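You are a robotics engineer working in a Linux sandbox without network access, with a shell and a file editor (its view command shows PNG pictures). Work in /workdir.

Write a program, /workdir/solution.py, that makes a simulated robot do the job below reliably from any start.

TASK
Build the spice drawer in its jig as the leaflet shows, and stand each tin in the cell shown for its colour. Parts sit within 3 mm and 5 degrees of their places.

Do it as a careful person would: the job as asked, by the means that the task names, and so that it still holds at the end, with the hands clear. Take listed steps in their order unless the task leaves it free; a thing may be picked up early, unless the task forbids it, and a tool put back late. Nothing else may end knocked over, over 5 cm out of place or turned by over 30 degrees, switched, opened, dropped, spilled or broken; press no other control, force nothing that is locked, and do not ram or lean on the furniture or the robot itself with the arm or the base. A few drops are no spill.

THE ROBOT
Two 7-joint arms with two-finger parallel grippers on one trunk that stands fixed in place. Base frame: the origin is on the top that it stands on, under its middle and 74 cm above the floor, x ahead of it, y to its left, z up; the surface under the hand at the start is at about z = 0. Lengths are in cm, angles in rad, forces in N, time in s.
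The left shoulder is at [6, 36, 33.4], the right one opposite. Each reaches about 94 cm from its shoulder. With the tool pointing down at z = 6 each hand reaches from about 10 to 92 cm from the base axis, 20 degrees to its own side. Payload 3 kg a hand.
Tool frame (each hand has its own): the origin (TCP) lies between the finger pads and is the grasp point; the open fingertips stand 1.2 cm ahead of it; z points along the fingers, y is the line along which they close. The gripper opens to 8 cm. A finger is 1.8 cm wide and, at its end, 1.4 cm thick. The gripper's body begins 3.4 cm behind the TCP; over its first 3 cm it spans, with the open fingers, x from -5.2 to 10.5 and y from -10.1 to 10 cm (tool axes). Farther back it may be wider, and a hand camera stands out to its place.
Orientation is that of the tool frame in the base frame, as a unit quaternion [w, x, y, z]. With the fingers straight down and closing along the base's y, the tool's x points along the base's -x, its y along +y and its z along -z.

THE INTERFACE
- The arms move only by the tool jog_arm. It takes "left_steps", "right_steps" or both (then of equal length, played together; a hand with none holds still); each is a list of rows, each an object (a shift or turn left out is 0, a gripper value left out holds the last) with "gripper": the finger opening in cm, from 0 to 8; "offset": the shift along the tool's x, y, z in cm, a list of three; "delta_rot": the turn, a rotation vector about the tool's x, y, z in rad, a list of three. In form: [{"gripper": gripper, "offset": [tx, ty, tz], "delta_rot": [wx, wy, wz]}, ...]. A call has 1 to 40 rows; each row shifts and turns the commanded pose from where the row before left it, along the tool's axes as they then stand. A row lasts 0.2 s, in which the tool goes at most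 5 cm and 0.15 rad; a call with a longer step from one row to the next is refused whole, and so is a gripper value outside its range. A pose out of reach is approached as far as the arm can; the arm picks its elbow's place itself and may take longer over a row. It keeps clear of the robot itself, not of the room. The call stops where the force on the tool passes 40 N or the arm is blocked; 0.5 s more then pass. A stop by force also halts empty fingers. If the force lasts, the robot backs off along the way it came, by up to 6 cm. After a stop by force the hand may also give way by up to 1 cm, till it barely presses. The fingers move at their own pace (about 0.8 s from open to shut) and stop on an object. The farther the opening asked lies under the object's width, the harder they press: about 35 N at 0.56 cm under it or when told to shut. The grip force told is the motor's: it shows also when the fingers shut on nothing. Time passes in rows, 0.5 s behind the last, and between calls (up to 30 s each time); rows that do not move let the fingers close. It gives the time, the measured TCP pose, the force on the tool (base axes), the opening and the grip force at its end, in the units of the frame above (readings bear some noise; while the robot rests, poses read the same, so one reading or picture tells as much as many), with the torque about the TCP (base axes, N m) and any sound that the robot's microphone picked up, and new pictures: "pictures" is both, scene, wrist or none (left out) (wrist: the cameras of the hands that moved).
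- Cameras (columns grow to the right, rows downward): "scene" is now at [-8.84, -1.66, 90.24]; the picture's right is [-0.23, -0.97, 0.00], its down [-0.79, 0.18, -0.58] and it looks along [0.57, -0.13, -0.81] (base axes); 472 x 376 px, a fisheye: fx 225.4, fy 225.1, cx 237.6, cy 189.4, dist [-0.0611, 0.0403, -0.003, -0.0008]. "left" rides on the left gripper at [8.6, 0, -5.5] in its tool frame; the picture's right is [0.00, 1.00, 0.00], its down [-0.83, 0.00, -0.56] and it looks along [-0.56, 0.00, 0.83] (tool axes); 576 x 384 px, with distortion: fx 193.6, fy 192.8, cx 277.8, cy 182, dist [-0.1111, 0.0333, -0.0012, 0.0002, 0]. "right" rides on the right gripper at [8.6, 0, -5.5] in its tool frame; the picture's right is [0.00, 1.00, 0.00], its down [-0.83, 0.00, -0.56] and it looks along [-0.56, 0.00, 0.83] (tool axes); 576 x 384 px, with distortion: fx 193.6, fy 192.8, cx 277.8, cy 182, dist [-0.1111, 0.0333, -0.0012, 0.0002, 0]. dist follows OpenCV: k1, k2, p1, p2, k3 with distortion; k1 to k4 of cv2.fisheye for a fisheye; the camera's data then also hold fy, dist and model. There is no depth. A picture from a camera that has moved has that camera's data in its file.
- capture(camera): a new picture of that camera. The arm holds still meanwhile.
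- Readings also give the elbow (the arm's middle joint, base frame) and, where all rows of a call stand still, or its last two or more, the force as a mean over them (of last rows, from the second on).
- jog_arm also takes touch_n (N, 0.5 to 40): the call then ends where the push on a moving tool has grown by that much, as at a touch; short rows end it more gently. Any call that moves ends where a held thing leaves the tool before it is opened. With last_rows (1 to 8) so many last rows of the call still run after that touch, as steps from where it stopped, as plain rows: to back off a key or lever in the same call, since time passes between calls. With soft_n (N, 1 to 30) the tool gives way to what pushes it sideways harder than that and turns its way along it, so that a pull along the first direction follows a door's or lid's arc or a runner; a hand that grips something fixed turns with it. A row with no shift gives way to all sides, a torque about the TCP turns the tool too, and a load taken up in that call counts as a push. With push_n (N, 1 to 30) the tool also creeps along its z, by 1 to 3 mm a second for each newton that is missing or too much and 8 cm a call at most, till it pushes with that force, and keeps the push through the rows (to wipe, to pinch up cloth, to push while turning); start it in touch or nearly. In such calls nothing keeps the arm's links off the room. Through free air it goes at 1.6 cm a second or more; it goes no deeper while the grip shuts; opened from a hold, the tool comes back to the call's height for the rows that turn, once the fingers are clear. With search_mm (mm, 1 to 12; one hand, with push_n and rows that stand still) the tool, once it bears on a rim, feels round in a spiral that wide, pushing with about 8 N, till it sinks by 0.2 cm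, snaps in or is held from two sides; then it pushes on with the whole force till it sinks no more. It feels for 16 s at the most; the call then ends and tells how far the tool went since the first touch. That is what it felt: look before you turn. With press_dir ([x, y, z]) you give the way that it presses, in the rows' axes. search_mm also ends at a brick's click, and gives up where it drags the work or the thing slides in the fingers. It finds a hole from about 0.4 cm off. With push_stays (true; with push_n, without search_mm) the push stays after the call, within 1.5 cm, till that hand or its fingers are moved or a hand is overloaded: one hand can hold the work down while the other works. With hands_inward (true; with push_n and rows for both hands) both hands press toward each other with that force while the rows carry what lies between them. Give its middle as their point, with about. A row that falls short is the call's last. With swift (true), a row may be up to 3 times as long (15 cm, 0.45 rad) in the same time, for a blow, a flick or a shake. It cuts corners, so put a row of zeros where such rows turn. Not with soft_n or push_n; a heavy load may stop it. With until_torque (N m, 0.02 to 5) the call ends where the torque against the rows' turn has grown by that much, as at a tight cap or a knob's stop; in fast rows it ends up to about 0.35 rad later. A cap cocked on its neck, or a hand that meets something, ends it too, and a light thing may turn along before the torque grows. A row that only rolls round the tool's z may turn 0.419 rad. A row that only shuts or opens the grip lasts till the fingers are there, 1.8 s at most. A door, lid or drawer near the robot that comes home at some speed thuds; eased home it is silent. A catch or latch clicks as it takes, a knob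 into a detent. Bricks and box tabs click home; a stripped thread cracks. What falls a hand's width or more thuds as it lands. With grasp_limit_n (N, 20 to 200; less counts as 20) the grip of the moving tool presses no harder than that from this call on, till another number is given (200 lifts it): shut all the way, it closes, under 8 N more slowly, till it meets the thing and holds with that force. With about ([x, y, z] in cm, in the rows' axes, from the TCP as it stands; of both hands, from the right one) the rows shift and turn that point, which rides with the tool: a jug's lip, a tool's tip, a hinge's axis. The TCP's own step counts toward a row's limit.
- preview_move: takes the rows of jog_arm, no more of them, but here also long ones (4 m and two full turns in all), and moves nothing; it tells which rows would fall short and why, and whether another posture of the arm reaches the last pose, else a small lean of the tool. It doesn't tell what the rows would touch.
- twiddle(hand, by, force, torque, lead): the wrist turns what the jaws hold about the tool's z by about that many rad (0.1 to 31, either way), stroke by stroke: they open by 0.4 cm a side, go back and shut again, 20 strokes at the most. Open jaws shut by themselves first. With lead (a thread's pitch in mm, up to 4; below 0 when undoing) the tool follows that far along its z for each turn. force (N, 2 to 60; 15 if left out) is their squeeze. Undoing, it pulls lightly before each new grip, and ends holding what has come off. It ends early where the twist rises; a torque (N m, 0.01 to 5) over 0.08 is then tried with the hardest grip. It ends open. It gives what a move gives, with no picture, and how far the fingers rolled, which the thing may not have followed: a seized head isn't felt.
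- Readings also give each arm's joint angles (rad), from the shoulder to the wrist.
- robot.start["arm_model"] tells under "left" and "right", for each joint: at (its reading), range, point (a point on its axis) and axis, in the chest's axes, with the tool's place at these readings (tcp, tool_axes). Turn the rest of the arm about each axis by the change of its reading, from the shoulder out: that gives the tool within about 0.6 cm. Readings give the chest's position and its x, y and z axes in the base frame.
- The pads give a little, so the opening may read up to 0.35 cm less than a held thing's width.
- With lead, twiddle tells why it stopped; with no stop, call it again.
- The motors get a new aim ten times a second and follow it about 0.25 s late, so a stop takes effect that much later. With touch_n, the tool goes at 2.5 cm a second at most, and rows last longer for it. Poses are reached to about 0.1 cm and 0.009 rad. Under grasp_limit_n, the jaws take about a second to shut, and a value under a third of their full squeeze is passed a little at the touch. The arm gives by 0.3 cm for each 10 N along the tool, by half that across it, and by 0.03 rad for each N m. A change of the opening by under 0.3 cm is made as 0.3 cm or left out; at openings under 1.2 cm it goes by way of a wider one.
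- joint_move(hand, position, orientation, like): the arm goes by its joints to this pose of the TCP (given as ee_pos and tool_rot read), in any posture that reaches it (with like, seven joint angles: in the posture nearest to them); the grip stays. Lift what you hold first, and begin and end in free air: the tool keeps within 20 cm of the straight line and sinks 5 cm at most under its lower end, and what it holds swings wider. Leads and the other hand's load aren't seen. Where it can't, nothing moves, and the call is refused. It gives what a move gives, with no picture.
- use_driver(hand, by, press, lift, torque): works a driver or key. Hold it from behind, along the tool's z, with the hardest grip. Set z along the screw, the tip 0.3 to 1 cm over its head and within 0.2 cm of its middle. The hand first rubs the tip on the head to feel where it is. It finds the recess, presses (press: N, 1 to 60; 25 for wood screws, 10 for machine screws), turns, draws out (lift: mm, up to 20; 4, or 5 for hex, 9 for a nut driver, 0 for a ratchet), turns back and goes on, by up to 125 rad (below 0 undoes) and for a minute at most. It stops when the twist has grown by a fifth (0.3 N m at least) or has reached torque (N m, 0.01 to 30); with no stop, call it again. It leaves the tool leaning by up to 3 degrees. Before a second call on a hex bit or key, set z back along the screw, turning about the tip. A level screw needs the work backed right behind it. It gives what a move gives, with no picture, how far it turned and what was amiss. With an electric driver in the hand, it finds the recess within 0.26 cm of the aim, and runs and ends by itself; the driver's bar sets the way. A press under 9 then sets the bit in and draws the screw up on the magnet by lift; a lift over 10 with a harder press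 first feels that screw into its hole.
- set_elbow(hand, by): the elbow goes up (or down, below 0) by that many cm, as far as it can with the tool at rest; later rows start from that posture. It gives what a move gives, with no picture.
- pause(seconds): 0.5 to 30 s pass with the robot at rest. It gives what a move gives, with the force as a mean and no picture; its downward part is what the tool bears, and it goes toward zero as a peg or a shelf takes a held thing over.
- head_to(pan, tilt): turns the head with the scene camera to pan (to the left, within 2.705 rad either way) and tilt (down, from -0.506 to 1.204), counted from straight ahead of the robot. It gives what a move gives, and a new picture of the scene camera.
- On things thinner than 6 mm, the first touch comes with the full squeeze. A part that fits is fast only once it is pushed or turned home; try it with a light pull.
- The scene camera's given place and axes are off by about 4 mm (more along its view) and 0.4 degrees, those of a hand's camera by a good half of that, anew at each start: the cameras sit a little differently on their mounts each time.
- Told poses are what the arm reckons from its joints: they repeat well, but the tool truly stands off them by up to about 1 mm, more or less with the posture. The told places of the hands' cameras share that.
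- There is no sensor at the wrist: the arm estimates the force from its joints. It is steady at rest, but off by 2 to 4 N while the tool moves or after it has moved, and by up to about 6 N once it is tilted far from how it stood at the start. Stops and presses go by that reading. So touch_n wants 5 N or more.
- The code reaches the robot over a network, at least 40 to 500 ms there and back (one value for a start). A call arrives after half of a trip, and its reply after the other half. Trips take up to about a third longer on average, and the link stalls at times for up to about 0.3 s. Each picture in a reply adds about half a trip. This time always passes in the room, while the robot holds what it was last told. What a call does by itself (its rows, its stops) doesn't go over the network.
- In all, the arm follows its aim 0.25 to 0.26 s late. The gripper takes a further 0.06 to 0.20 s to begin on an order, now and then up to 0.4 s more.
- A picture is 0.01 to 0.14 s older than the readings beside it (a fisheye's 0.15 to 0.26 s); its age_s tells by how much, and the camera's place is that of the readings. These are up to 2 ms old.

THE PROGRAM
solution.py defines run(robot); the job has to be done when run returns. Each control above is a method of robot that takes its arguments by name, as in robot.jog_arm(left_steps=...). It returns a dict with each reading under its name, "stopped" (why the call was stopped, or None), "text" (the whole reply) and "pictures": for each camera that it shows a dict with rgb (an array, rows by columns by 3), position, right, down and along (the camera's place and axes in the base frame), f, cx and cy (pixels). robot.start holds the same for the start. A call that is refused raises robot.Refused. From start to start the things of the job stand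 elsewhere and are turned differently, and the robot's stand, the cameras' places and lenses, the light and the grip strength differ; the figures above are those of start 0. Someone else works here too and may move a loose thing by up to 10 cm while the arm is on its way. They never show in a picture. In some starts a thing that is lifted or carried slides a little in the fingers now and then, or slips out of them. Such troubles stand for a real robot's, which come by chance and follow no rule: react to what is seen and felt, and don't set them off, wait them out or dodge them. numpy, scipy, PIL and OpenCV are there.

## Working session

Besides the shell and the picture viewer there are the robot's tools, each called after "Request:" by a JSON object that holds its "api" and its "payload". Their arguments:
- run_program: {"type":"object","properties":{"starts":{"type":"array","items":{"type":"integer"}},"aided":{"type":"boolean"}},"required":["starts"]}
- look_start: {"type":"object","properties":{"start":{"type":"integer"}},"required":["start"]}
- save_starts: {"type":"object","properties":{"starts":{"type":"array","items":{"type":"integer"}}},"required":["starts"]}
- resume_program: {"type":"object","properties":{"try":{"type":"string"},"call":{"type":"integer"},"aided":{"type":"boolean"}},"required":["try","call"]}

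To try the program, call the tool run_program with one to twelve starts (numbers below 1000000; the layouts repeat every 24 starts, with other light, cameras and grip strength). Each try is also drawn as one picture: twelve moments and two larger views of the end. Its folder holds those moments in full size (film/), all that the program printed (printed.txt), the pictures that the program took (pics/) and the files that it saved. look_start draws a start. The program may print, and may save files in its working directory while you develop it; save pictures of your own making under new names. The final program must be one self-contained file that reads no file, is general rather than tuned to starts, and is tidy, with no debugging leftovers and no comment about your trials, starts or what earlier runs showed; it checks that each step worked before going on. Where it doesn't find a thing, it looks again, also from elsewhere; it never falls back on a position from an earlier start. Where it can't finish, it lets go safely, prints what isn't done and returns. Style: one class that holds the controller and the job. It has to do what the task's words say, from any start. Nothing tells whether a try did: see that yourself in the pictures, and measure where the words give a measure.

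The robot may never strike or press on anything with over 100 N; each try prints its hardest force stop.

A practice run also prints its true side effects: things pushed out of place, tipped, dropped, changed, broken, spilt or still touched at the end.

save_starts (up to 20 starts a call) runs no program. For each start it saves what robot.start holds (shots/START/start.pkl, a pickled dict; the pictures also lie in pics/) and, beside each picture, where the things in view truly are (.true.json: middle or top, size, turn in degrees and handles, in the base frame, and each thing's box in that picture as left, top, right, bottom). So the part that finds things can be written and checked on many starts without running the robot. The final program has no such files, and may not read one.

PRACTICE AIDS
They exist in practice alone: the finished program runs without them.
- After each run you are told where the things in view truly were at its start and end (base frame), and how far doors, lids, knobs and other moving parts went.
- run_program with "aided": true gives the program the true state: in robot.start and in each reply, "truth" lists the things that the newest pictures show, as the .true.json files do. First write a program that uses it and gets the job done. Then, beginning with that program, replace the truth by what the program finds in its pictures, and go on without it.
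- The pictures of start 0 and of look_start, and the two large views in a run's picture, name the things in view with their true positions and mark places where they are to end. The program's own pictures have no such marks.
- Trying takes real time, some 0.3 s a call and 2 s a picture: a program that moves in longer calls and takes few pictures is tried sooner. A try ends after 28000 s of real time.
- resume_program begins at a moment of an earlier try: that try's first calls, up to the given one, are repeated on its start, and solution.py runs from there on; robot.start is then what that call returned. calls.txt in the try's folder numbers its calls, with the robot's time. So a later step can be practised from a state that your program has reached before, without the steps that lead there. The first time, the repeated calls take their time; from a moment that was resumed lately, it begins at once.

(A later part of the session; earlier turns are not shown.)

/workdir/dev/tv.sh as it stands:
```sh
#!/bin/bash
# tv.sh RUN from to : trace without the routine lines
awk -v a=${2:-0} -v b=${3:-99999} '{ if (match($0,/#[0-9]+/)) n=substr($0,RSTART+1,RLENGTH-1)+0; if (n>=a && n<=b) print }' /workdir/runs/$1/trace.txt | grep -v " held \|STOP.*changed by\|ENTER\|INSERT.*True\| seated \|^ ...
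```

Request:
{"api": "run_program", "payload": {"starts": [87,88,89,90,91,92], "aided": true}}

```text
start 87: the program ran to its end; ended at 294 s after 156 calls; force stops 0; side effects: none; picture: runs/042_start87/film.png
truly, at the start (base frame, cm): drawer side middle [37.1, 18.5, 3.2], turned 0.0 degrees; drawer side middle [37.1, 22.2, 3.2], turned 0.0 degrees; drawer back middle [37.5, 25.9, 3.2], turned 0.0 degrees; long divider middle [37.5, 29.6, 2.4], turned 0.0 degrees; long divider middle [37.5, 33.3, 2.4], turned 0.0 degrees; short divider middle [29.0, 37.0, 2.4], turned 0.0 degrees; short divider middle [29.0, 40.7, 2.4], turned 0.0 degrees; short divider middle [45.9, 37.0, 2.4], turned 0.0 degrees; short divider middle [45.9, 40.7, 2.4], turned 0.0 degrees; paprika tin middle [70.4, -31.9, 3.5], turned -84.0 degrees; sage tin middle [20.2, -41.3, 3.5], turned -125.0 degrees; turmeric tin middle [21.4, -26.7, 3.5], turned -114.0 degrees; pepper tin middle [31.6, -40.3, 3.5], turned -141.0 degrees; mace tin middle [29.6, -53.2, 3.5], turned 39.0 degrees; juniper tin middle [33.1, -31.5, 3.5], turned -68.0 degrees; salt tin middle [19.1, -2.2, 3.5], turned -162.0 degrees
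truly, at the end (base frame, cm): drawer side middle [39.7, 12.3, 3.4], turned 0.0 degrees; drawer side middle [37.0, 19.9, 2.4], turned 0.0 degrees; drawer back middle [37.5, 25.9, 3.2], turned 0.0 degrees; long divider middle [37.5, 29.6, 2.4], turned 0.0 degrees; long divider middle [37.5, 33.3, 2.4], turned 0.0 degrees; short divider middle [29.0, 37.0, 2.4], turned 0.0 degrees; short divider middle [29.0, 40.7, 2.4], turned 0.0 degrees; short divider middle [45.9, 37.0, 2.4], turned 0.0 degrees; short divider middle [45.9, 40.7, 2.4], turned 0.0 degrees; paprika tin middle [70.4, -31.9, 3.5], turned -84.0 degrees; sage tin middle [20.2, -41.3, 3.5], turned -125.0 degrees; turmeric tin middle [21.4, -26.7, 3.5], turned -114.0 degrees; pepper tin middle [31.6, -40.3, 3.5], turned -141.0 degrees; mace tin middle [29.6, -53.2, 3.5], turned 39.0 degrees; juniper tin middle [33.1, -31.5, 3.5], turned -68.0 degrees; salt tin middle [19.1, -2.2, 3.5], turned -162.0 degrees
END|1|0|cpu 102||6 troubles|GIVEUP right side

start 88: the program ran to its end; ended at 543 s after 257 calls; force stops 1, the hardest at 40 N; side effects: none; picture: runs/042_start88/film.png
truly, at the start (base frame, cm): drawer side middle [37.1, 18.5, 3.2], turned 0.0 degrees; drawer side middle [37.1, 22.2, 3.2], turned 0.0 degrees; drawer back middle [37.5, 25.9, 3.2], turned 0.0 degrees; long divider middle [37.5, 29.6, 2.4], turned 0.0 degrees; long divider middle [37.5, 33.3, 2.4], turned 0.0 degrees; short divider middle [29.0, 37.0, 2.4], turned 0.0 degrees; short divider middle [29.0, 40.7, 2.4], turned 0.0 degrees; short divider middle [45.9, 37.0, 2.4], turned 0.0 degrees; short divider middle [45.9, 40.7, 2.4], turned 0.0 degrees; paprika tin middle [37.6, -48.7, 3.5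], turned -133.0 degrees; sage tin middle [22.7, -41.1, 3.5], turned 32.0 degrees; turmeric tin middle [17.0, -18.1, 3.5], turned -160.0 degrees; pepper tin middle [25.7, -26.8, 3.5], turned 94.0 degrees; mace tin middle [36.7, -31.8, 3.5], turned -95.0 degrees; juniper tin middle [44.7, -38.7, 3.5], turned 124.0 degrees; salt tin middle [20.3, -1.8, 3.5], turned -4.0 degrees
truly, at the end (base frame, cm): drawer side middle [39.5, 12.3, 3.4], turned 0.0 degrees; drawer side middle [37.2, 23.6, 3.3], turned 0.0 degrees; drawer back middle [37.5, 26.2, 3.3], turned 0.0 degrees; long divider middle [37.5, 29.6, 2.4], turned 0.0 degrees; long divider middle [37.5, 33.3, 2.4], turned 0.0 degrees; short divider middle [29.0, 37.0, 2.4], turned 0.0 degrees; short divider middle [29.0, 40.7, 2.4], turned 0.0 degrees; short divider middle [45.9, 37.0, 2.4], turned 0.0 degrees; short divider middle [45.9, 40.7, 2.4], turned 0.0 degrees; paprika tin middle [37.6, -48.7, 3.5], turned -133.0 degrees; sage tin middle [22.7, -41.1, 3.5], turned 32.0 degrees; turmeric tin middle [17.0, -18.1, 3.5], turned -160.0 degrees; pepper tin middle [25.7, -26.8, 3.5], turned 94.0 degrees; mace tin middle [36.7, -31.8, 3.5], turned -95.0 degrees; juniper tin middle [44.7, -38.7, 3.5], turned 124.0 degrees; salt tin middle [20.3, -1.8, 3.5], turned -4.0 degrees
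END|1|0|cpu 131||5 troubles|GIVEUP right side

start 89: the program ran to its end; ended at 1172 s after 678 calls; force stops 0; side effects: none; picture: runs/042_start89/film.png
truly, at the start (base frame, cm): drawer side middle [32.1, 18.5, 3.2], turned 0.0 degrees; drawer side middle [32.1, 22.2, 3.2], turned 0.0 degrees; drawer back middle [32.5, 25.9, 3.2], turned 0.0 degrees; long divider middle [32.5, 29.6, 2.4], turned 0.0 degrees; long divider middle [32.5, 33.3, 2.4], turned 0.0 degrees; short divider middle [24.0, 37.0, 2.4], turned 0.0 degrees; short divider middle [24.0, 40.7, 2.4], turned 0.0 degrees; short divider middle [40.9, 37.0, 2.4], turned 0.0 degrees; short divider middle [40.9, 40.7, 2.4], turned 0.0 degrees; paprika tin middle [0.3, -11.2, 3.5], turned -141.0 degrees; turmeric tin middle [11.3, -20.9, 3.5], turned -67.0 degrees; pepper tin middle [22.7, -28.5, 3.5], turned 65.0 degrees; mace tin middle [36.5, -28.6, 3.5], turned 117.0 degrees; juniper tin middle [52.1, -39.7, 3.5], turned -80.0 degrees; salt tin middle [40.3, -40.9, 3.5], turned 142.0 degrees; cloves tin middle [12.6, 9.2, 3.5], turned 151.0 degrees
truly, at the end (base frame, cm): drawer side middle [34.6, 12.3, 3.4], turned 0.0 degrees; drawer side middle [34.6, -18.3, 3.4], turned 0.0 degrees; drawer back middle [42.6, -3.1, 3.4], turned -90.0 degrees; long divider middle [36.3, -3.1, 2.6], turned -90.0 degrees; long divider middle [30.3, -3.1, 2.6], turned -90.0 degrees; short divider middle [35.7, -0.1, 2.6], turned 0.0 degrees; short divider middle [35.7, 5.9, 2.6], turned 0.0 degrees; short divider middle [35.7, -12.1, 2.6], turned 0.0 degrees; short divider middle [35.7, -6.1, 2.6], turned 0.0 degrees; paprika tin middle [0.3, -11.2, 3.5], turned -141.0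 degrees; sage tin middle [22.8, -46.7, 3.5], turned 21.0 degrees; turmeric tin middle [11.3, -20.9, 3.5], turned -67.0 degrees; pepper tin middle [22.7, -28.5, 3.5], turned 65.0 degrees; mace tin middle [36.5, -28.6, 3.5], turned 117.0 degrees; juniper tin middle [52.1, -39.7, 3.5], turned -80.0 degrees; salt tin middle [40.3, -40.9, 3.5], turned 142.0 degrees
END|9|0|cpu 180||6 troubles

start 90: the program ran to its end; ended at 716 s after 368 calls; force stops 0; side effects: none; picture: runs/042_start90/film.png
truly, at the start (base frame, cm): drawer side middle [37.1, 28.5, 3.2], turned 0.0 degrees; drawer side middle [37.1, 32.2, 3.2], turned 0.0 degrees; drawer back middle [37.5, 35.9, 3.2], turned 0.0 degrees; long divider middle [37.5, 39.6, 2.4], turned 0.0 degrees; long divider middle [37.5, 43.3, 2.4], turned 0.0 degrees; short divider middle [29.0, 47.0, 2.4], turned 0.0 degrees; short divider middle [29.0, 50.7, 2.4], turned 0.0 degrees; short divider middle [45.9, 47.0, 2.4], turned 0.0 degrees; short divider middle [45.9, 50.7, 2.4], turned 0.0 degrees; paprika tin middle [49.1, -28.1, 3.5], turned -127.0 degrees; sage tin middle [52.3, -40.3, 3.5], turned 95.0 degrees; turmeric tin middle [32.8, -39.8, 3.5], turned 105.0 degrees; pepper tin middle [26.3, -15.6, 3.5], turned -135.0 degrees; mace tin middle [14.2, -1.1, 3.5], turned 166.0 degrees; juniper tin middle [40.2, -39.2, 3.5], turned 115.0 degrees; salt tin middle [42.4, -15.5, 3.5], turned 52.0 degrees
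truly, at the end (base frame, cm): drawer side middle [37.2, 28.5, 3.2], turned 0.0 degrees; drawer side middle [37.1, 32.2, 3.2], turned 0.0 degrees; drawer back middle [37.5, 35.9, 3.2], turned 0.0 degrees; long divider middle [37.5, 39.6, 2.4], turned 0.0 degrees; long divider middle [37.5, 43.3, 2.4], turned 0.0 degrees; short divider middle [29.0, 47.0, 2.4], turned 0.0 degrees; short divider middle [29.0, 50.7, 2.4], turned 0.0 degrees; short divider middle [45.9, 47.0, 2.4], turned 0.0 degrees; short divider middle [45.9, 50.7, 2.4], turned 0.0 degrees; paprika tin middle [49.1, -28.1, 3.5], turned -127.0 degrees; sage tin middle [52.3, -40.3, 3.5], turned 95.0 degrees; turmeric tin middle [32.8, -39.8, 3.5], turned 105.0 degrees; pepper tin middle [26.3, -15.6, 3.5], turned -135.0 degrees; mace tin middle [14.2, -1.1, 3.5], turned 166.0 degrees; juniper tin middle [40.2, -39.2, 3.5], turned 115.0 degrees; salt tin middle [42.4, -15.5, 3.5], turned 52.0 degrees
END|0|0|cpu 353||2 troubles|GIVEUP left side

start 91: the program ran to its end; ended at 573 s after 290 calls; force stops 0; side effects: none; picture: runs/042_start91/film.png
truly, at the start (base frame, cm): drawer side middle [37.1, 18.5, 3.2], turned 0.0 degrees; drawer side middle [37.1, 22.2, 3.2], turned 0.0 degrees; drawer back middle [37.5, 25.9, 3.2], turned 0.0 degrees; long divider middle [37.5, 29.6, 2.4], turned 0.0 degrees; long divider middle [37.5, 33.3, 2.4], turned 0.0 degrees; short divider middle [29.0, 37.0, 2.4], turned 0.0 degrees; short divider middle [29.0, 40.7, 2.4], turned 0.0 degrees; short divider middle [45.9, 37.0, 2.4], turned 0.0 degrees; short divider middle [45.9, 40.7, 2.4], turned 0.0 degrees; paprika tin middle [34.0, -43.1, 3.5], turned -149.0 degrees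; sage tin middle [43.6, -49.2, 3.5], turned 54.0 degrees; turmeric tin middle [10.0, -10.1, 3.5], turned 9.0 degrees; pepper tin middle [40.7, -31.9, 3.5], turned 23.0 degrees; juniper tin middle [52.4, -42.9, 3.5], turned 35.0 degrees; salt tin middle [30.5, -25.2, 3.5], turned 4.0 degrees; cloves tin middle [19.7, -21.7, 3.5], turned 159.0 degrees
truly, at the end (base frame, cm): drawer side middle [39.7, 12.3, 3.4], turned 0.0 degrees; drawer side middle [37.3, 22.2, 3.2], turned 0.0 degrees; drawer back middle [37.5, 25.9, 3.2], turned 0.0 degrees; long divider middle [37.5, 29.6, 2.4], turned 0.0 degrees; long divider middle [37.5, 33.3, 2.4], turned 0.0 degrees; short divider middle [29.0, 37.0, 2.4], turned 0.0 degrees; short divider middle [29.0, 40.7, 2.4], turned 0.0 degrees; short divider middle [45.9, 37.0, 2.4], turned 0.0 degrees; short divider middle [45.9, 40.7, 2.4], turned 0.0 degrees; paprika tin middle [34.0, -43.1, 3.5], turned -149.0 degrees; sage tin middle [43.6, -49.2, 3.5], turned 54.0 degrees; turmeric tin middle [10.0, -10.1, 3.5], turned 9.0 degrees; pepper tin middle [40.7, -31.9, 3.5], turned 23.0 degrees; mace tin middle [18.3, -41.1, 3.5], turned -120.0 degrees; juniper tin middle [52.4, -42.9, 3.5], turned 35.0 degrees; salt tin middle [30.5, -25.2, 3.5], turned 4.0 degrees
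END|1|0|cpu 244||3 troubles|GIVEUP right side

start 92: the program ran to its end; ended at 1379 s after 783 calls; force stops 0; side effects: none; picture: runs/042_start92/film.png
truly, at the start (base frame, cm): drawer side middle [37.1, 28.5, 3.2], turned 0.0 degrees; drawer side middle [37.1, 32.2, 3.2], turned 0.0 degrees; drawer back middle [37.5, 35.9, 3.2], turned 0.0 degrees; long divider middle [37.5, 39.6, 2.4], turned 0.0 degrees; long divider middle [37.5, 43.3, 2.4], turned 0.0 degrees; short divider middle [29.0, 47.0, 2.4], turned 0.0 degrees; short divider middle [29.0, 50.7, 2.4], turned 0.0 degrees; short divider middle [45.9, 47.0, 2.4], turned 0.0 degrees; short divider middle [45.9, 50.7, 2.4], turned 0.0 degrees; paprika tin middle [9.6, -17.4, 3.5], turned 109.0 degrees; sage tin middle [37.0, -27.9, 3.5], turned -96.0 degrees; turmeric tin middle [27.3, -18.9, 3.5], turned -109.0 degrees; pepper tin middle [35.0, -16.2, 3.5], turned 92.0 degrees; mace tin middle [50.9, -25.0, 3.5], turned 64.0 degrees; juniper tin middle [42.7, -17.3, 3.5], turned 132.0 degrees; salt tin middle [17.6, -23.9, 3.5], turned -104.0 degrees
truly, at the end (base frame, cm): drawer side middle [39.5, 22.3, 3.4], turned 0.0 degrees; drawer side middle [39.5, -8.3, 3.4], turned 0.0 degrees; drawer back middle [47.5, 7.0, 3.4], turned -90.0 degrees; long divider middle [41.2, 7.0, 2.6], turned -90.0 degrees; long divider middle [35.2, 6.9, 2.6], turned -90.0 degrees; short divider middle [40.6, 10.0, 2.6], turned 0.0 degrees; short divider middle [40.6, 16.0, 2.6], turned 0.0 degrees; short divider middle [40.6, -2.0, 2.6], turned 0.0 degrees; short divider middle [40.6, 4.0, 2.6], turned 0.0 degrees; paprika tin middle [9.6, -17.4, 3.5], turned 109.0 degrees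; sage tin middle [37.0, -27.9, 3.5], turned -96.0 degrees; turmeric tin middle [27.3, -18.9, 3.5], turned -109.0 degrees; pepper tin middle [35.0, -16.2, 3.5], turned 92.0 degrees; mace tin middle [50.9, -25.0, 3.5], turned 64.0 degrees; juniper tin middle [42.7, -17.3, 3.5], turned 132.0 degrees; salt tin middle [17.6, -23.9, 3.5], turned -104.0 degrees
END|9|0|cpu 196||7 troubles
```

```bash
cd /workdir; ls; ls tries 2>/dev/null | tail -8; wc -l src/*.py; cat dev/tq.sh; cat dev/chaos_b.py; cat dev/drops.py
```

```text
dev
mk.sh
pics
runs
shots
solution.py
src
start0
tmp
    53 src/a_head.py
   300 src/b_vision.py
   123 src/c_kit.py
   119 src/d_tins.py
    30 src/e_leaflet.py
   129 src/f_arms.py
   215 src/f_fallen.py
   110 src/f_grips.py
   427 src/g_job.py
   278 src/h_boards.py
   250 src/i_tins.py
  2034 total
#!/bin/bash
# tq.sh RUN from to : only the unusual lines
/workdir/dev/tv.sh $1 ${2:-0} ${3:-99999} 400 | grep -v "racked\| took \| over \| tin left\| tin right\|preview\|SOUND\|PLAN.* 6\.[5-9].*open 5.6\|survey" | sed 's/ T .*//; s/ strain.*//; s/merit /m/; s/the tin/tin/; s/ yaw.*tilt/ t/' | cut -c1-${4:-110}
def bulk_work(self, things):
    failed = []
    while thing := next(iter([t for t in things if self.holder(t) or not t.frame] + [t for t in things if not t.done]), None):
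        thing.steps += 1
        if thing.steps > 9:
            print('#%d GIVEUP' % self.robot.n, thing.name); failed.append(thing.name); things = [t for t in things if t is not thing]
            if self.holder(thing) or thing.shape is not TIN: break
            continue
        self.attempt(self.unroll, self.right)
        self.attempt(self.locate if not thing.frame else self.move_tin if thing.shape is TIN else self.mount_board, thing)
    TROUBLES[:] = ['%d troubles' % len(TROUBLES)] + ['GIVEUP ' + f for f in failed]
def script(job):
    rng = rng_of(job); plan = {}
    for k in rng.permutation(9)[:6]: plan[job.boards[k].name] = int(rng.integers(2, 9) if rng.random() < 0.8 else rng.integers(9, 16))
    print(plan); Dropper(job, plan)
    if any(job.attempt(job.survey, a) for a in (0, 5, -4)): bulk_work(job, job.boards)
    for hand in sorted(job.hands, key=lambda hand: hand.parked): job.attempt(job.clear_away, hand)
class Dropper:
    """dev only: lets go of the load after so many rows"""
    def __init__(s, job, plan):
        s.job = job; s.plan = plan; s.jog = job.jog; job.jog = s
    def __call__(s, hand, rows, **o):
        name = hand.load and hand.load.name
        if name in s.plan and 'offset' in rows[0] and 'touch_n' not in o:
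            if s.plan[name] < len(rows):
                i = s.plan.pop(name); w = s.job.width(hand)
                rows = [dict(r) for r in rows[:i + 2]]; rows[i]['gripper'] = min(w + 1.2, 8)
                load, hand.load = hand.load, None
                s.jog(hand, rows); print('#%d DROP' % s.job.robot.n, name, s.job.tool(hand)[:3, 3]); hand.load = load
                s.job.robot.pause(seconds=1); s.jog(hand, [{'gripper': 0.0}])
                raise RuntimeError('not dropped')
            s.plan[name] -= len(rows)
        return s.jog(hand, rows, **o)
def rng_of(job):
    return np.random.default_rng(int(abs(job.now['left_ee_pos'][0] * 1000 + job.now['right_ee_pos'][1] * 37) + job.now['pictures']['scene']['rgb'].sum()) % 99991)
```

```bash
cd /workdir; cat src/g_job.py
```

```text
# ---------------------------------------------------------------- the job

SEATED = (0.04, 0.04, 0.02, 0.004, 0.001, 0.002)
RACKED = (0.3, 0.1, 0.03, 0.02, 0, 0.003)
HELD = (0.12, 0.01, 0.1, 0.001, 0.002, 0.001)
NUDGES = [(0, 0), (0, 0), (0.08, 0), (-0.08, 0), (0, 0.08), (0, -0.08)]
ROOMY, TIGHT = Record(slack=1.8, gap=0.5), Record(slack=0.8, gap=0.1)
HANDOVER = downward((40, 5, 27), 1.9, np.pi / 2)
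LOOKOUTS = [(0, 0), (-6, 5), (0, -20), (0, 20), (-18, 0), (14, 0), (-14, -30), (10, -38)]
MOST_STEPS = 20


class Job:
    """The controller and the job. A step that goes wrong raises RuntimeError, and leaves noted what is where."""

    def __init__(self, robot):
        self.robot, self.now = robot, robot.start
        self.left, self.right = self.hands = [make_hand(robot.start, name) for name in ('left', 'right')]
        self.jig, self.page, self.discs, self.fixtures = None, None, None, []
        self.boards = make_boards()
        self.tins = [make_tin(f'tin for cell {k + 1}', cell) for k, cell in enumerate(CELLS)]

    # ------------------------------------------------------------ what is where

    def tool(self, hand):
        w, *axis = self.now[hand.name + '_tool_rot']
        return pose(self.now[hand.name + '_ee_pos'], Rotation.from_quat([*axis, w]).as_rotvec())

    def width(self, hand):
        return self.now[hand.name + '_width']

    def holder(self, thing):
        return next((hand for hand in self.hands if hand.load is thing), None)

    def pose_of(self, thing):
        hand = self.holder(thing)
        return self.tool(hand) @ relative(thing.frame) if hand else world(thing.frame)

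    def put(self, thing, frame, hand=None):
        """Note where a thing is now: in the room, or in that hand."""
        if self.holder(thing):
            self.holder(thing).load = None
        if hand:
            hand.load = thing
        thing.frame = frame

    def lose(self, thing, why):
        thing.lost, thing.done, thing.astray = self.pose_of(thing), False, True
        self.put(thing, None)
        raise RuntimeError(f'the {thing.name} {why}')

    def scenery(self, *spared):
        """The frames of all that is known to stand about."""
        spared += (self.left.load, self.right.load)
        frames = [thing.frame for thing in self.boards + self.tins if not any(thing is other for other in spared)]
        return [frame for frame in [self.jig, self.page, *self.fixtures, *frames] if frame]

    def built(self):
        return [self.jig] + [board.frame for board in self.boards if board.done]

    def obstacles(self, *spared, spacing=1.5):
        """Points on the robot's trunk and on the scenery; the leaflet gets a wider berth."""
        clouds = [surface(np.reshape(MAST, (-1, 3, 2))), column((0, 0, 0), (-4, 0, 40), 4)]
        clouds += [column((6, y, 0), (6, y, 33), 7) for y in (-36, 36)]
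        for frame in self.scenery(*spared):
            blocks = frame.shape.blocks + np.multiply((-0.6, 0.6), spacing * (frame is self.page))
            clouds.append(carry(world(frame), TIN_SURFACE if frame.shape is TIN else surface(blocks, spacing)))
        return np.concatenate(clouds)

    def room(self, hand):
        """The boxes that a hand and its load fill."""
        room = hand_room(self.width(hand))
        if hand.load:
            corners = grid(*bounds(surface(hand.load.shape.blocks, 99)))
            room = np.r_[room, [bounds(carry(relative(hand.load.frame), corners))]]
        return room

    # ------------------------------------------------------------ moving

    def jog(self, hand, rows, **options):
        """Play the rows as far as the arm reaches. Tells whether nothing stopped it."""
        hand.parked = False
        for first in range(0, len(rows), 40):
            self.now = self.robot.jog_arm(**{hand.name + '_steps': rows[first:first + 40]}, **options)
            for each in self.hands:
                if each.load and (self.width(each) < 0.3 or each is hand and 'left the tool' in str(self.now['stopped'])):
                    self.lose(each.load, 'has slipped out of the fingers')
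            if self.now['stopped'] or 'out of reach' in self.now['text']:
                break
        return not self.now['stopped']

    def move(self, hand, *poses, step=4.5, **options):
        return self.jog(hand, rows_through([self.tool(hand), *poses], step), **options)

    def slide(self, hand, by, step=2.0, **options):
        return self.move(hand, shifted(self.tool(hand), by), step=step, **options)

    def to_height(self, hand, z, step=2.0, **options):
        return self.slide(hand, (0, 0, z - self.tool(hand)[2, 3]), step, **options)

    def grip(self, hand, opening):
        self.jog(hand, [{'gripper': float(min(opening, 8))}])
        return self.width(hand)

    def release(self, hand, opening, lift=5):
        self.grip(hand, opening)
        self.move(hand, raised(self.tool(hand), lift), step=1.5)

    def can_follow(self, hand, poses, slack):
        """Whether the arm reaches the last of these poses, misses no more than a few high ones by that slack, and
        keeps its wrist off the leaflet and the drawer."""
        poses = [self.tool(hand)] + poses[::-(len(poses) // 41 + 1)][::-1]
        for frame, blocks, berth in ((self.page, PAGE.blocks, 14), (self.jig, FULL_DRAWER.blocks, 12.5)):
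            gaps = [gap_to(carry(T, [WRIST]), blocks, world(frame)) if frame else berth for T in poses]
            if min(gaps) < min(berth, gaps[0] - 0.5):
                return False
        try:
            text = self.robot.preview_move(**{hand.name + '_steps': rows_through(poses, 400, 7)})['text']
        except self.robot.Refused:
            return False
        miss = re.search(r'fall short: row ([\d, ]+).*?short by ([\d.]+) cm', text)
        if miss and float(miss[2]) < slack:
            rows = [int(row) for row in miss[1].split(',')]
            return len(rows) < 2.5 * slack and all(poses[row][2, 3] > 13 for row in rows) and rows[-1] < len(poses) - 2
        return 'fall short' not in text

    def other(self, hand):
        return self.right if hand is self.left else self.left

    def leads(self, hand, room, cloud):
        """How a way may begin: at once; from an awkward pose by going back the way that the hand came; and where the
        hand cannot rise, by levelling it or by a step outward."""
        tool = self.tool(hand)
        yield []
        if strain(hand, tool) > 0.4:
            back = list(takewhile(lambda T: clearance(cloud, room, T) > 0.1, hand.trail[::-1]))
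            yield from (back[:len(back) * k // 3] for k in (1, 2) if len(back) > 5)
        if tool[2, 3] < 14 and not self.can_follow(hand, [shifted(tool, (0, 0, z)) for z in (3, 6, 9)], 1):
            stop = polar(hand, tool)
            steps = [from_polar(hand, *stop + by) for by in ((0, 0, 1, 0, 0, -stop[5]), (3, 0, 4, 0, 0, 0))]
            yield from ([T] for T in steps if clearance(cloud, room, T) > 0.1)

    def way_to(self, hand, goal, height=CRUISE, tries=12, then=(), slack=1.2):
        """A clear way to the goal that the arm can follow, and from which it can go on to more poses. Or None."""
        room, cloud, other = self.room(hand), self.obstacles(), self.other(hand)
        if other.load:
            cloud = np.r_[cloud, carry(self.tool(other), surface(self.room(other)))]
        for lead in self.leads(hand, room, cloud):
            for way in islice(ways(hand, lead[-1] if lead else self.tool(hand), goal, room, cloud, height), tries):
                if self.can_follow(hand, [*lead, *way, *then], slack):
                    return lead + way
        return None

    def make_room_for(self, hand):
        other = self.other(hand)
        if self.jig and not other.parked and not other.load:
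            self.park(other)

    def pursue(self, hand, way):
        """Go along a way; where the arm falls short of a pose, on with the next ones. Tells whether it got there."""
        hand.trail, rest = [], way
        while rest:
            if not self.move(hand, *rest):
                raise RuntimeError(f'the {hand.name} arm was stopped on its way')
            misses = np.array([apart(self.tool(hand), T) for T in rest]) / (0.3, 0.02)
            arrived = misses[-1].max() < 1 or len(rest) == 1
            rest = [] if arrived else rest[misses.sum(1).argmin() + 2:] or rest[-1:]
        hand.trail = way
        return misses[-1].max() < 1.8

    def follow(self, hand, way):
        if not way:
            raise RuntimeError(f'the {hand.name} hand finds no way')
        if not self.pursue(hand, way):
            raise RuntimeError(f'the {hand.name} hand does not get to its goal')

    def travel(self, hand, goal, height=CRUISE):
        self.make_room_for(hand)
        self.follow(hand, self.way_to(hand, goal, height))

    def unwind(self, hand, goal):
        """Raise a hand well over everything, and bring it to a goal by the arm's joints, in its first posture."""
        self.move(hand, *next(ways(hand, self.tool(hand), goal, self.room(hand), self.obstacles(), goal[2, 3]), []))
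        if self.tool(hand)[2, 3] < 25:
            raise RuntimeError(f'the {hand.name} hand cannot get away')
        turn = np.roll(Rotation.from_matrix(goal[:3, :3]).as_quat(), 1)
        self.now = self.robot.joint_move(hand=hand.name, position=goal[:3, 3].tolist(), orientation=turn.tolist(),
                                         like=hand.posture)
        hand.trail = []
        if self.now['stopped']:
            raise RuntimeError(f'the {hand.name} arm was stopped on its way')

    def park(self, hand):
        """Move a hand out to its own side, with the upper arm untwisted."""
        if hand.parked:
            return
        goal, height = downward((30, 62 * hand.side, 35), 0.5 * hand.side), CRUISE if self.page else 33
        way = self.way_to(hand, goal, height) or self.way_to(hand, goal, height, slack=8)
        arrived = way and self.pursue(hand, way)
        joints = self.now[hand.name + '_joint angles']
        if not arrived or abs(joints[0] - joints[2]) > 1.6:
            self.unwind(hand, shifted(goal, (0, 0, 7)))
        hand.parked = True

    def approach(self, hand, thing, grip, opening):
        """Bring the open hand over a grip that wasn't tried on the thing yet. Tells whether it got there."""
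        if any(each is hand and np.all(np.less(apart(grip, T), (0.5, 0.1))) for each, T in thing.tried):
            return False
        thing.tried.append((hand, grip))
        self.make_room_for(hand)
        way = self.way_to(hand, raised(grip, 5), tries=2, then=[grip])
        if way:
            self.grip(hand, opening)
            self.follow(hand, way)
        return bool(way)

    def clasp(self, hand, thing, grip, width, before=None):
        """Feel down into a grip and shut the fingers. If they don't find the thing there, back off; it is lost."""
        opening, start = self.width(hand), self.tool(hand)
        before = raised(grip, 2.3) if before is None else before
        if self.move(hand, before, step=0.5, touch_n=10):
            self.move(hand, grip, step=0.5, touch_n=10)
        if apart(self.tool(hand), grip)[0] < 0.4 and abs(self.grip(hand, 0) - width) < 0.35:
            if apart(self.tool(hand), grip)[0] < 0.7:
                return
        self.grip(hand, opening)
        self.move(hand, shifted(self.tool(hand), (before - grip)[:3, 3]), start, step=1)
        if self.holder(thing):
            raise RuntimeError(f'the {hand.name} hand does not get hold of the {thing.name}')
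        self.lose(thing, 'is not between the fingers')

    def take(self, hand, thing, grip, width, held, before=None):
        """Clasp a thing that is to sit in the hand like that, and note how it does."""
        self.clasp(hand, thing, grip, width, before)
        short = (inverse(self.tool(hand)) @ grip)[:3, 3] * (1, 0, 1)
        self.put(thing, make_frame(shifted(held, short), shape=thing.shape), hand)

    # ------------------------------------------------------------ looking

    def look(self, hand, error=ARM_JITTER):
        picture = self.robot.capture(camera=hand.name)['pictures'][hand.name]
        tool = make_frame(told_pose(picture) @ inverse(hand.told), play=make_play(error),
                          shape=gripper_shape(max(self.width(hand), 0.1)))
        return make_view(picture, make_frame(hand.mount.local, tool, hand.mount.play), tool)

    def look_from(self, hand, goal, height=CRUISE):
        self.travel(hand, goal, height)
        return self.look(hand, ARM_ERROR)

    def look_around(self, point):
        """Views down on a place from four sides, by the hand that gets there more easily."""
        def goals(hand):
            radius, bearing = polar(hand, pose(point))[:2]
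            radius = radius.clip(29, 62)
            return [from_polar(hand, radius + out, bearing + across / radius, 21, -across / 40, pitch)
                    for out, across, pitch in ((1.8, -11, -0.1), (1.8, 4, -0.1), (11, 11, -0.6), (11, -4, -0.6))]

        hand = min(self.hands, key=lambda h: sum(strain(h, T) for T in goals(h)) + 0.3 * h.parked
                   + abs(polar(h, pose(point))[0] - 45) / 20)
        self.make_room_for(hand)
        self.grip(hand, 0)
        views = []
        for goal in goals(hand):
            options = (self.way_to(hand, shifted(goal, by), 21, 3) for by in ((0, 0, 0), (-3, 0, 7), (-9, 0, 2)))
            if way := next(filter(None, options), None):
                self.follow(hand, way)
                views.append(self.look(hand, ARM_ERROR))
        return views

    def stage(self, views, bodies, tin_shape=TIN):
        """Have the views match these bodies; the rest of the scenery only hides them."""
        screens = [frame for frame in self.scenery() if not any(frame is body for body in bodies)]
        for view in views:
            view.bodies = [facing(view, body, tin_shape) if body.shape is TIN else body for body in bodies]
            view.screens = screens + ([view.tool] if view.tool else [])

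    def at_jig(self, x, y, z, yaw=0.0, pitch=0.0):
        return downward((*carry(world(self.jig), (x, y, 0))[:2], z), yaw_of(world(self.jig)) + yaw, pitch)

    def miss_tins(self, views, point):
        """Note as lost the loose tins around a point that no longer show where they were."""
        for tin in self.tins:
            if tin.frame and not (tin.done or self.holder(tin)) and np.linalg.norm(world(tin.frame)[:2, 3] - point) < 16:
                self.stage(views, [tin.frame])
                if match_tin(views, tin, world(tin.frame) @ middle_of(tin))[0] < 0.25:
                    tin.lost, tin.frame = world(tin.frame), None

    def match_around(self, thing, point):
        """The likeliest pose of a lost thing around a point on the table, and how sure it is."""
        views, front = self.look_around((*point, 0)), make_frame(pose(), self.jig, shape=FRONT)
        if len(views) < 2:
            return thing.lost, 0.0
        self.miss_tins(views, point)
        self.stage(views, [])
        for view in views:
            view.screens = [front, make_frame(pose(), shape=TRUNK)] + view.screens
        return best_match(views, thing, np.r_[point, 3], [front] + [board.frame for board in self.boards if board.frame])

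    def locate(self, thing):
        """Look for a lost thing where it was lost, and then farther off. A far or doubtful find gets a closer look."""
        matches = []
        for offset in LOOKOUTS:
            point = thing.lost[:2, 3] + offset
            T, merit = self.match_around(thing, point)
            middle = (T @ middle_of(thing))[:2, 3]
            if merit > LIKELY and np.linalg.norm(middle - point) > (9 if merit > SURE else 3):
                closer, again = self.match_around(thing, middle)
                agrees = np.linalg.norm((closer @ middle_of(thing))[:2, 3] - middle) < 2
                if again > (min(SURE, merit) if agrees else 0):
                    T, merit = closer, again
            matches.append((T, merit))
            if merit > SURE:
                break
        else:
            thing.steps += MOST_STEPS // 3
        T, merit = max(matches, key=lambda match: match[1])
        if merit < FAIR:
            raise RuntimeError(f'the {thing.name} is not found')
        self.put(thing, make_frame(tidied(T) if thing.shape is TIN else T, shape=thing.shape))

    # ------------------------------------------------------------ the survey

    def overview(self, aside):
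        """Views of the whole table: by the head, with both arms out of its way, and by the hands from high up."""
        self.park(self.right)
        self.park(self.left)
        picture = self.robot.capture(camera='scene')['pictures']['scene']
        views = [make_view(picture, make_frame(told_pose(picture), play=make_play((0.4, 0.4, 0.5, 0.005, 0.005, 0.005))))]
        for hand, places in ((self.right, [(38, -48), (56, -42), (54, -12), (33, -15)]), (self.left, [(33, 10)])):
            self.park(self.other(hand))
            self.grip(hand, 0)
            views += [self.look_from(hand, downward((x - abs(aside) / 3, y + aside, 33), 0, -0.44), 33) for x, y in places]
        return views

    def find_jig(self, views):
        jig = make_frame(pose((30, 5, 0)), play=make_play((1, 1, 0, 0, 0, 0.05)), shape=DRAWER)
        views = [views[0], *views[-2:]]
        self.jig, self.page, self.fixtures = None, None, []
        for board in self.boards:
            board.frame = None
        self.stage(views, [jig])
        search(views, jig, grid(span(14, 0.6), span(35, 0.6), [0], [0], [0], span(0.18, 0.06)), 1.6)
        search(views[1:], jig, grid(span(2, 0.25), span(2, 0.25), [0], [0], [0], span(0.06, 0.02)))
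        fit(views[1:], [jig.play])
        if found_share(jig) < 0.45:
            raise RuntimeError('the jig is not found')
        rebase(jig)
        self.jig, self.fixtures = jig, [make_frame(pose(), jig, shape=shape) for shape in (RACK, FITTINGS)]
        for board in self.boards:
            self.rack(board, board.racked[0, 3])

    def find_leaflet(self, views):
        foot = make_frame(world(self.jig) @ pose((25, 0, 0)), play=make_play((1, 1, 0, 0, 0, 0.05)))
        self.page = make_frame(pose(turn=(0, PAGE_LEAN, 0)), foot, make_play((0, 0, 0.3, 0, 0.02, 0)), PAGE)
        self.stage(views, [self.page])
        search(views, self.page, grid(span(6, 0.5), span(6, 0.5), [0], [0], [0], span(0.15, 0.025)), 2, foot)
        fit(views, [foot.play, self.page.play], (8, 6, 4, 3, 2))
        if found_share(self.page) < 0.4:
            raise RuntimeError('the leaflet is not found')

    def read_leaflet(self, views):
        foot = self.page.parent
        close = self.look_from(self.left, downward(carry(world(foot), (-6, -11, 15)), yaw_of(world(foot)), 0.26))
        self.stage(views + [close], [self.page])
        fit(views + [close], [foot.play, self.page.play])
        self.discs = disc_colours(close, self.page)

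    def calibrate(self, views):
        """Find how the cameras sit on their mounts from how the drawer looks from several sides."""
        close = []
        for hand, places in ((self.right, [(10, -14, 14, 0.3), (9, -6, 14, 1.57), (12, -8, 20, 0.9, -0.17)]),
                             (self.left, [(10, -14, 14), (9, -2, 14, 0.87), (14, 0, 22, 0, -0.17), (9, 6, 14, -1.57)])):
            self.grip(hand, 8)
            goals = [self.at_jig(*place) for place in places]
            close += [self.look_from(hand, goal) for goal in goals if strain(hand, goal) < 0.9]
        wrists = views[1:] + close
        self.stage(views + close, [self.jig])
        for view in close:
            rebase(self.jig)
            supposed = self.jig.local
            search([view], self.jig, grid(span(0.7, 0.1), span(0.7, 0.1), span(0.4, 0.1), [0], [0], [0]), 1.0)
            view.tool.play.off[:3] = (supposed - self.jig.local)[:3, 3] @ view.tool.local[:3, :3]
            self.jig.local = supposed
        mounts = [self.left.mount, self.right.mount]
        fit(wrists, [frame.play for frame in [self.jig] + mounts + [view.tool for view in wrists]], (4, 3, 3, 2))
        if found_share(self.jig) < 0.5:
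            raise RuntimeError('the drawer does not look as it should')
        fit(views[:1], [views[0].camera.play])
        rebase(self.jig, (0.15, 0.15, 0.07, 0.002, 0.002, 0.004))
        for hand in self.hands:
            hand.mount = make_frame(relative(hand.mount), play=make_play((0.08, 0.04, 0.04, 0.0015, 0.0015, 0.0015)))

    def find_tins(self, views):
        """Find the tins, and tell by their colours which is which."""
        self.stage(views, [])
        feet, scores = tin_map(views, np.arange(-6, 76, 0.4), np.arange(-68, 40, 0.4))
        for frame, taken in ((self.jig, [(-4, 22, -19, 19, -1, 1), (-8, 23, 19, 46, -1, 1)]),
                             (self.page.parent, [(-1, 18, -22, 22, -1, 1)]),
                             (make_frame(pose()), [(-9, 8, -7, 7, -1, 1)] + mirrored((-9, 13, 27, 45, -1, 1)))):
            scores[within(carry(inverse(world(frame)), feet), np.reshape(taken, (-1, 3, 2)))] = 0
        guesses = peaks(feet, scores, len(self.tins) + 2)
        frames = [make_frame(pose(foot), play=make_play((0.5, 0.5, 0, 0, 0, 0)), shape=TIN) for foot, _ in guesses]
        self.stage(views[1:], frames)
        fit(views[1:], [frame.play for frame in frames])
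        merits = [score + found_share(*[v.bodies[k] for v in views[1:]]) / 2 for k, (_, score) in enumerate(guesses)]
        frames = [frames[k] for k in np.argsort(merits)[::-1][:len(self.tins)] if merits[k] > 0.55]
        if len(frames) < len(self.tins):
            raise RuntimeError('not all tins are found')
        self.stage(views, frames)
        seen, shown = tints([[tin_colour(view, frame) for frame in frames] for view in views]), tints([self.discs])
        if np.isnan(seen).any():
            raise RuntimeError('not all tins show their colour')
        for tin, choice in zip(self.tins, linear_sum_assignment(((shown[:, None] - seen) ** 2).sum(-1))[1]):
            tin.frame = frames[choice]
            for view in views[1:]:
                note_colours(view, tin)

    def survey(self, aside):
        views = self.overview(aside)
        self.find_jig(views)
        self.find_leaflet(views)
        self.calibrate(views)
        self.read_leaflet(views)
        self.find_tins(views)
```

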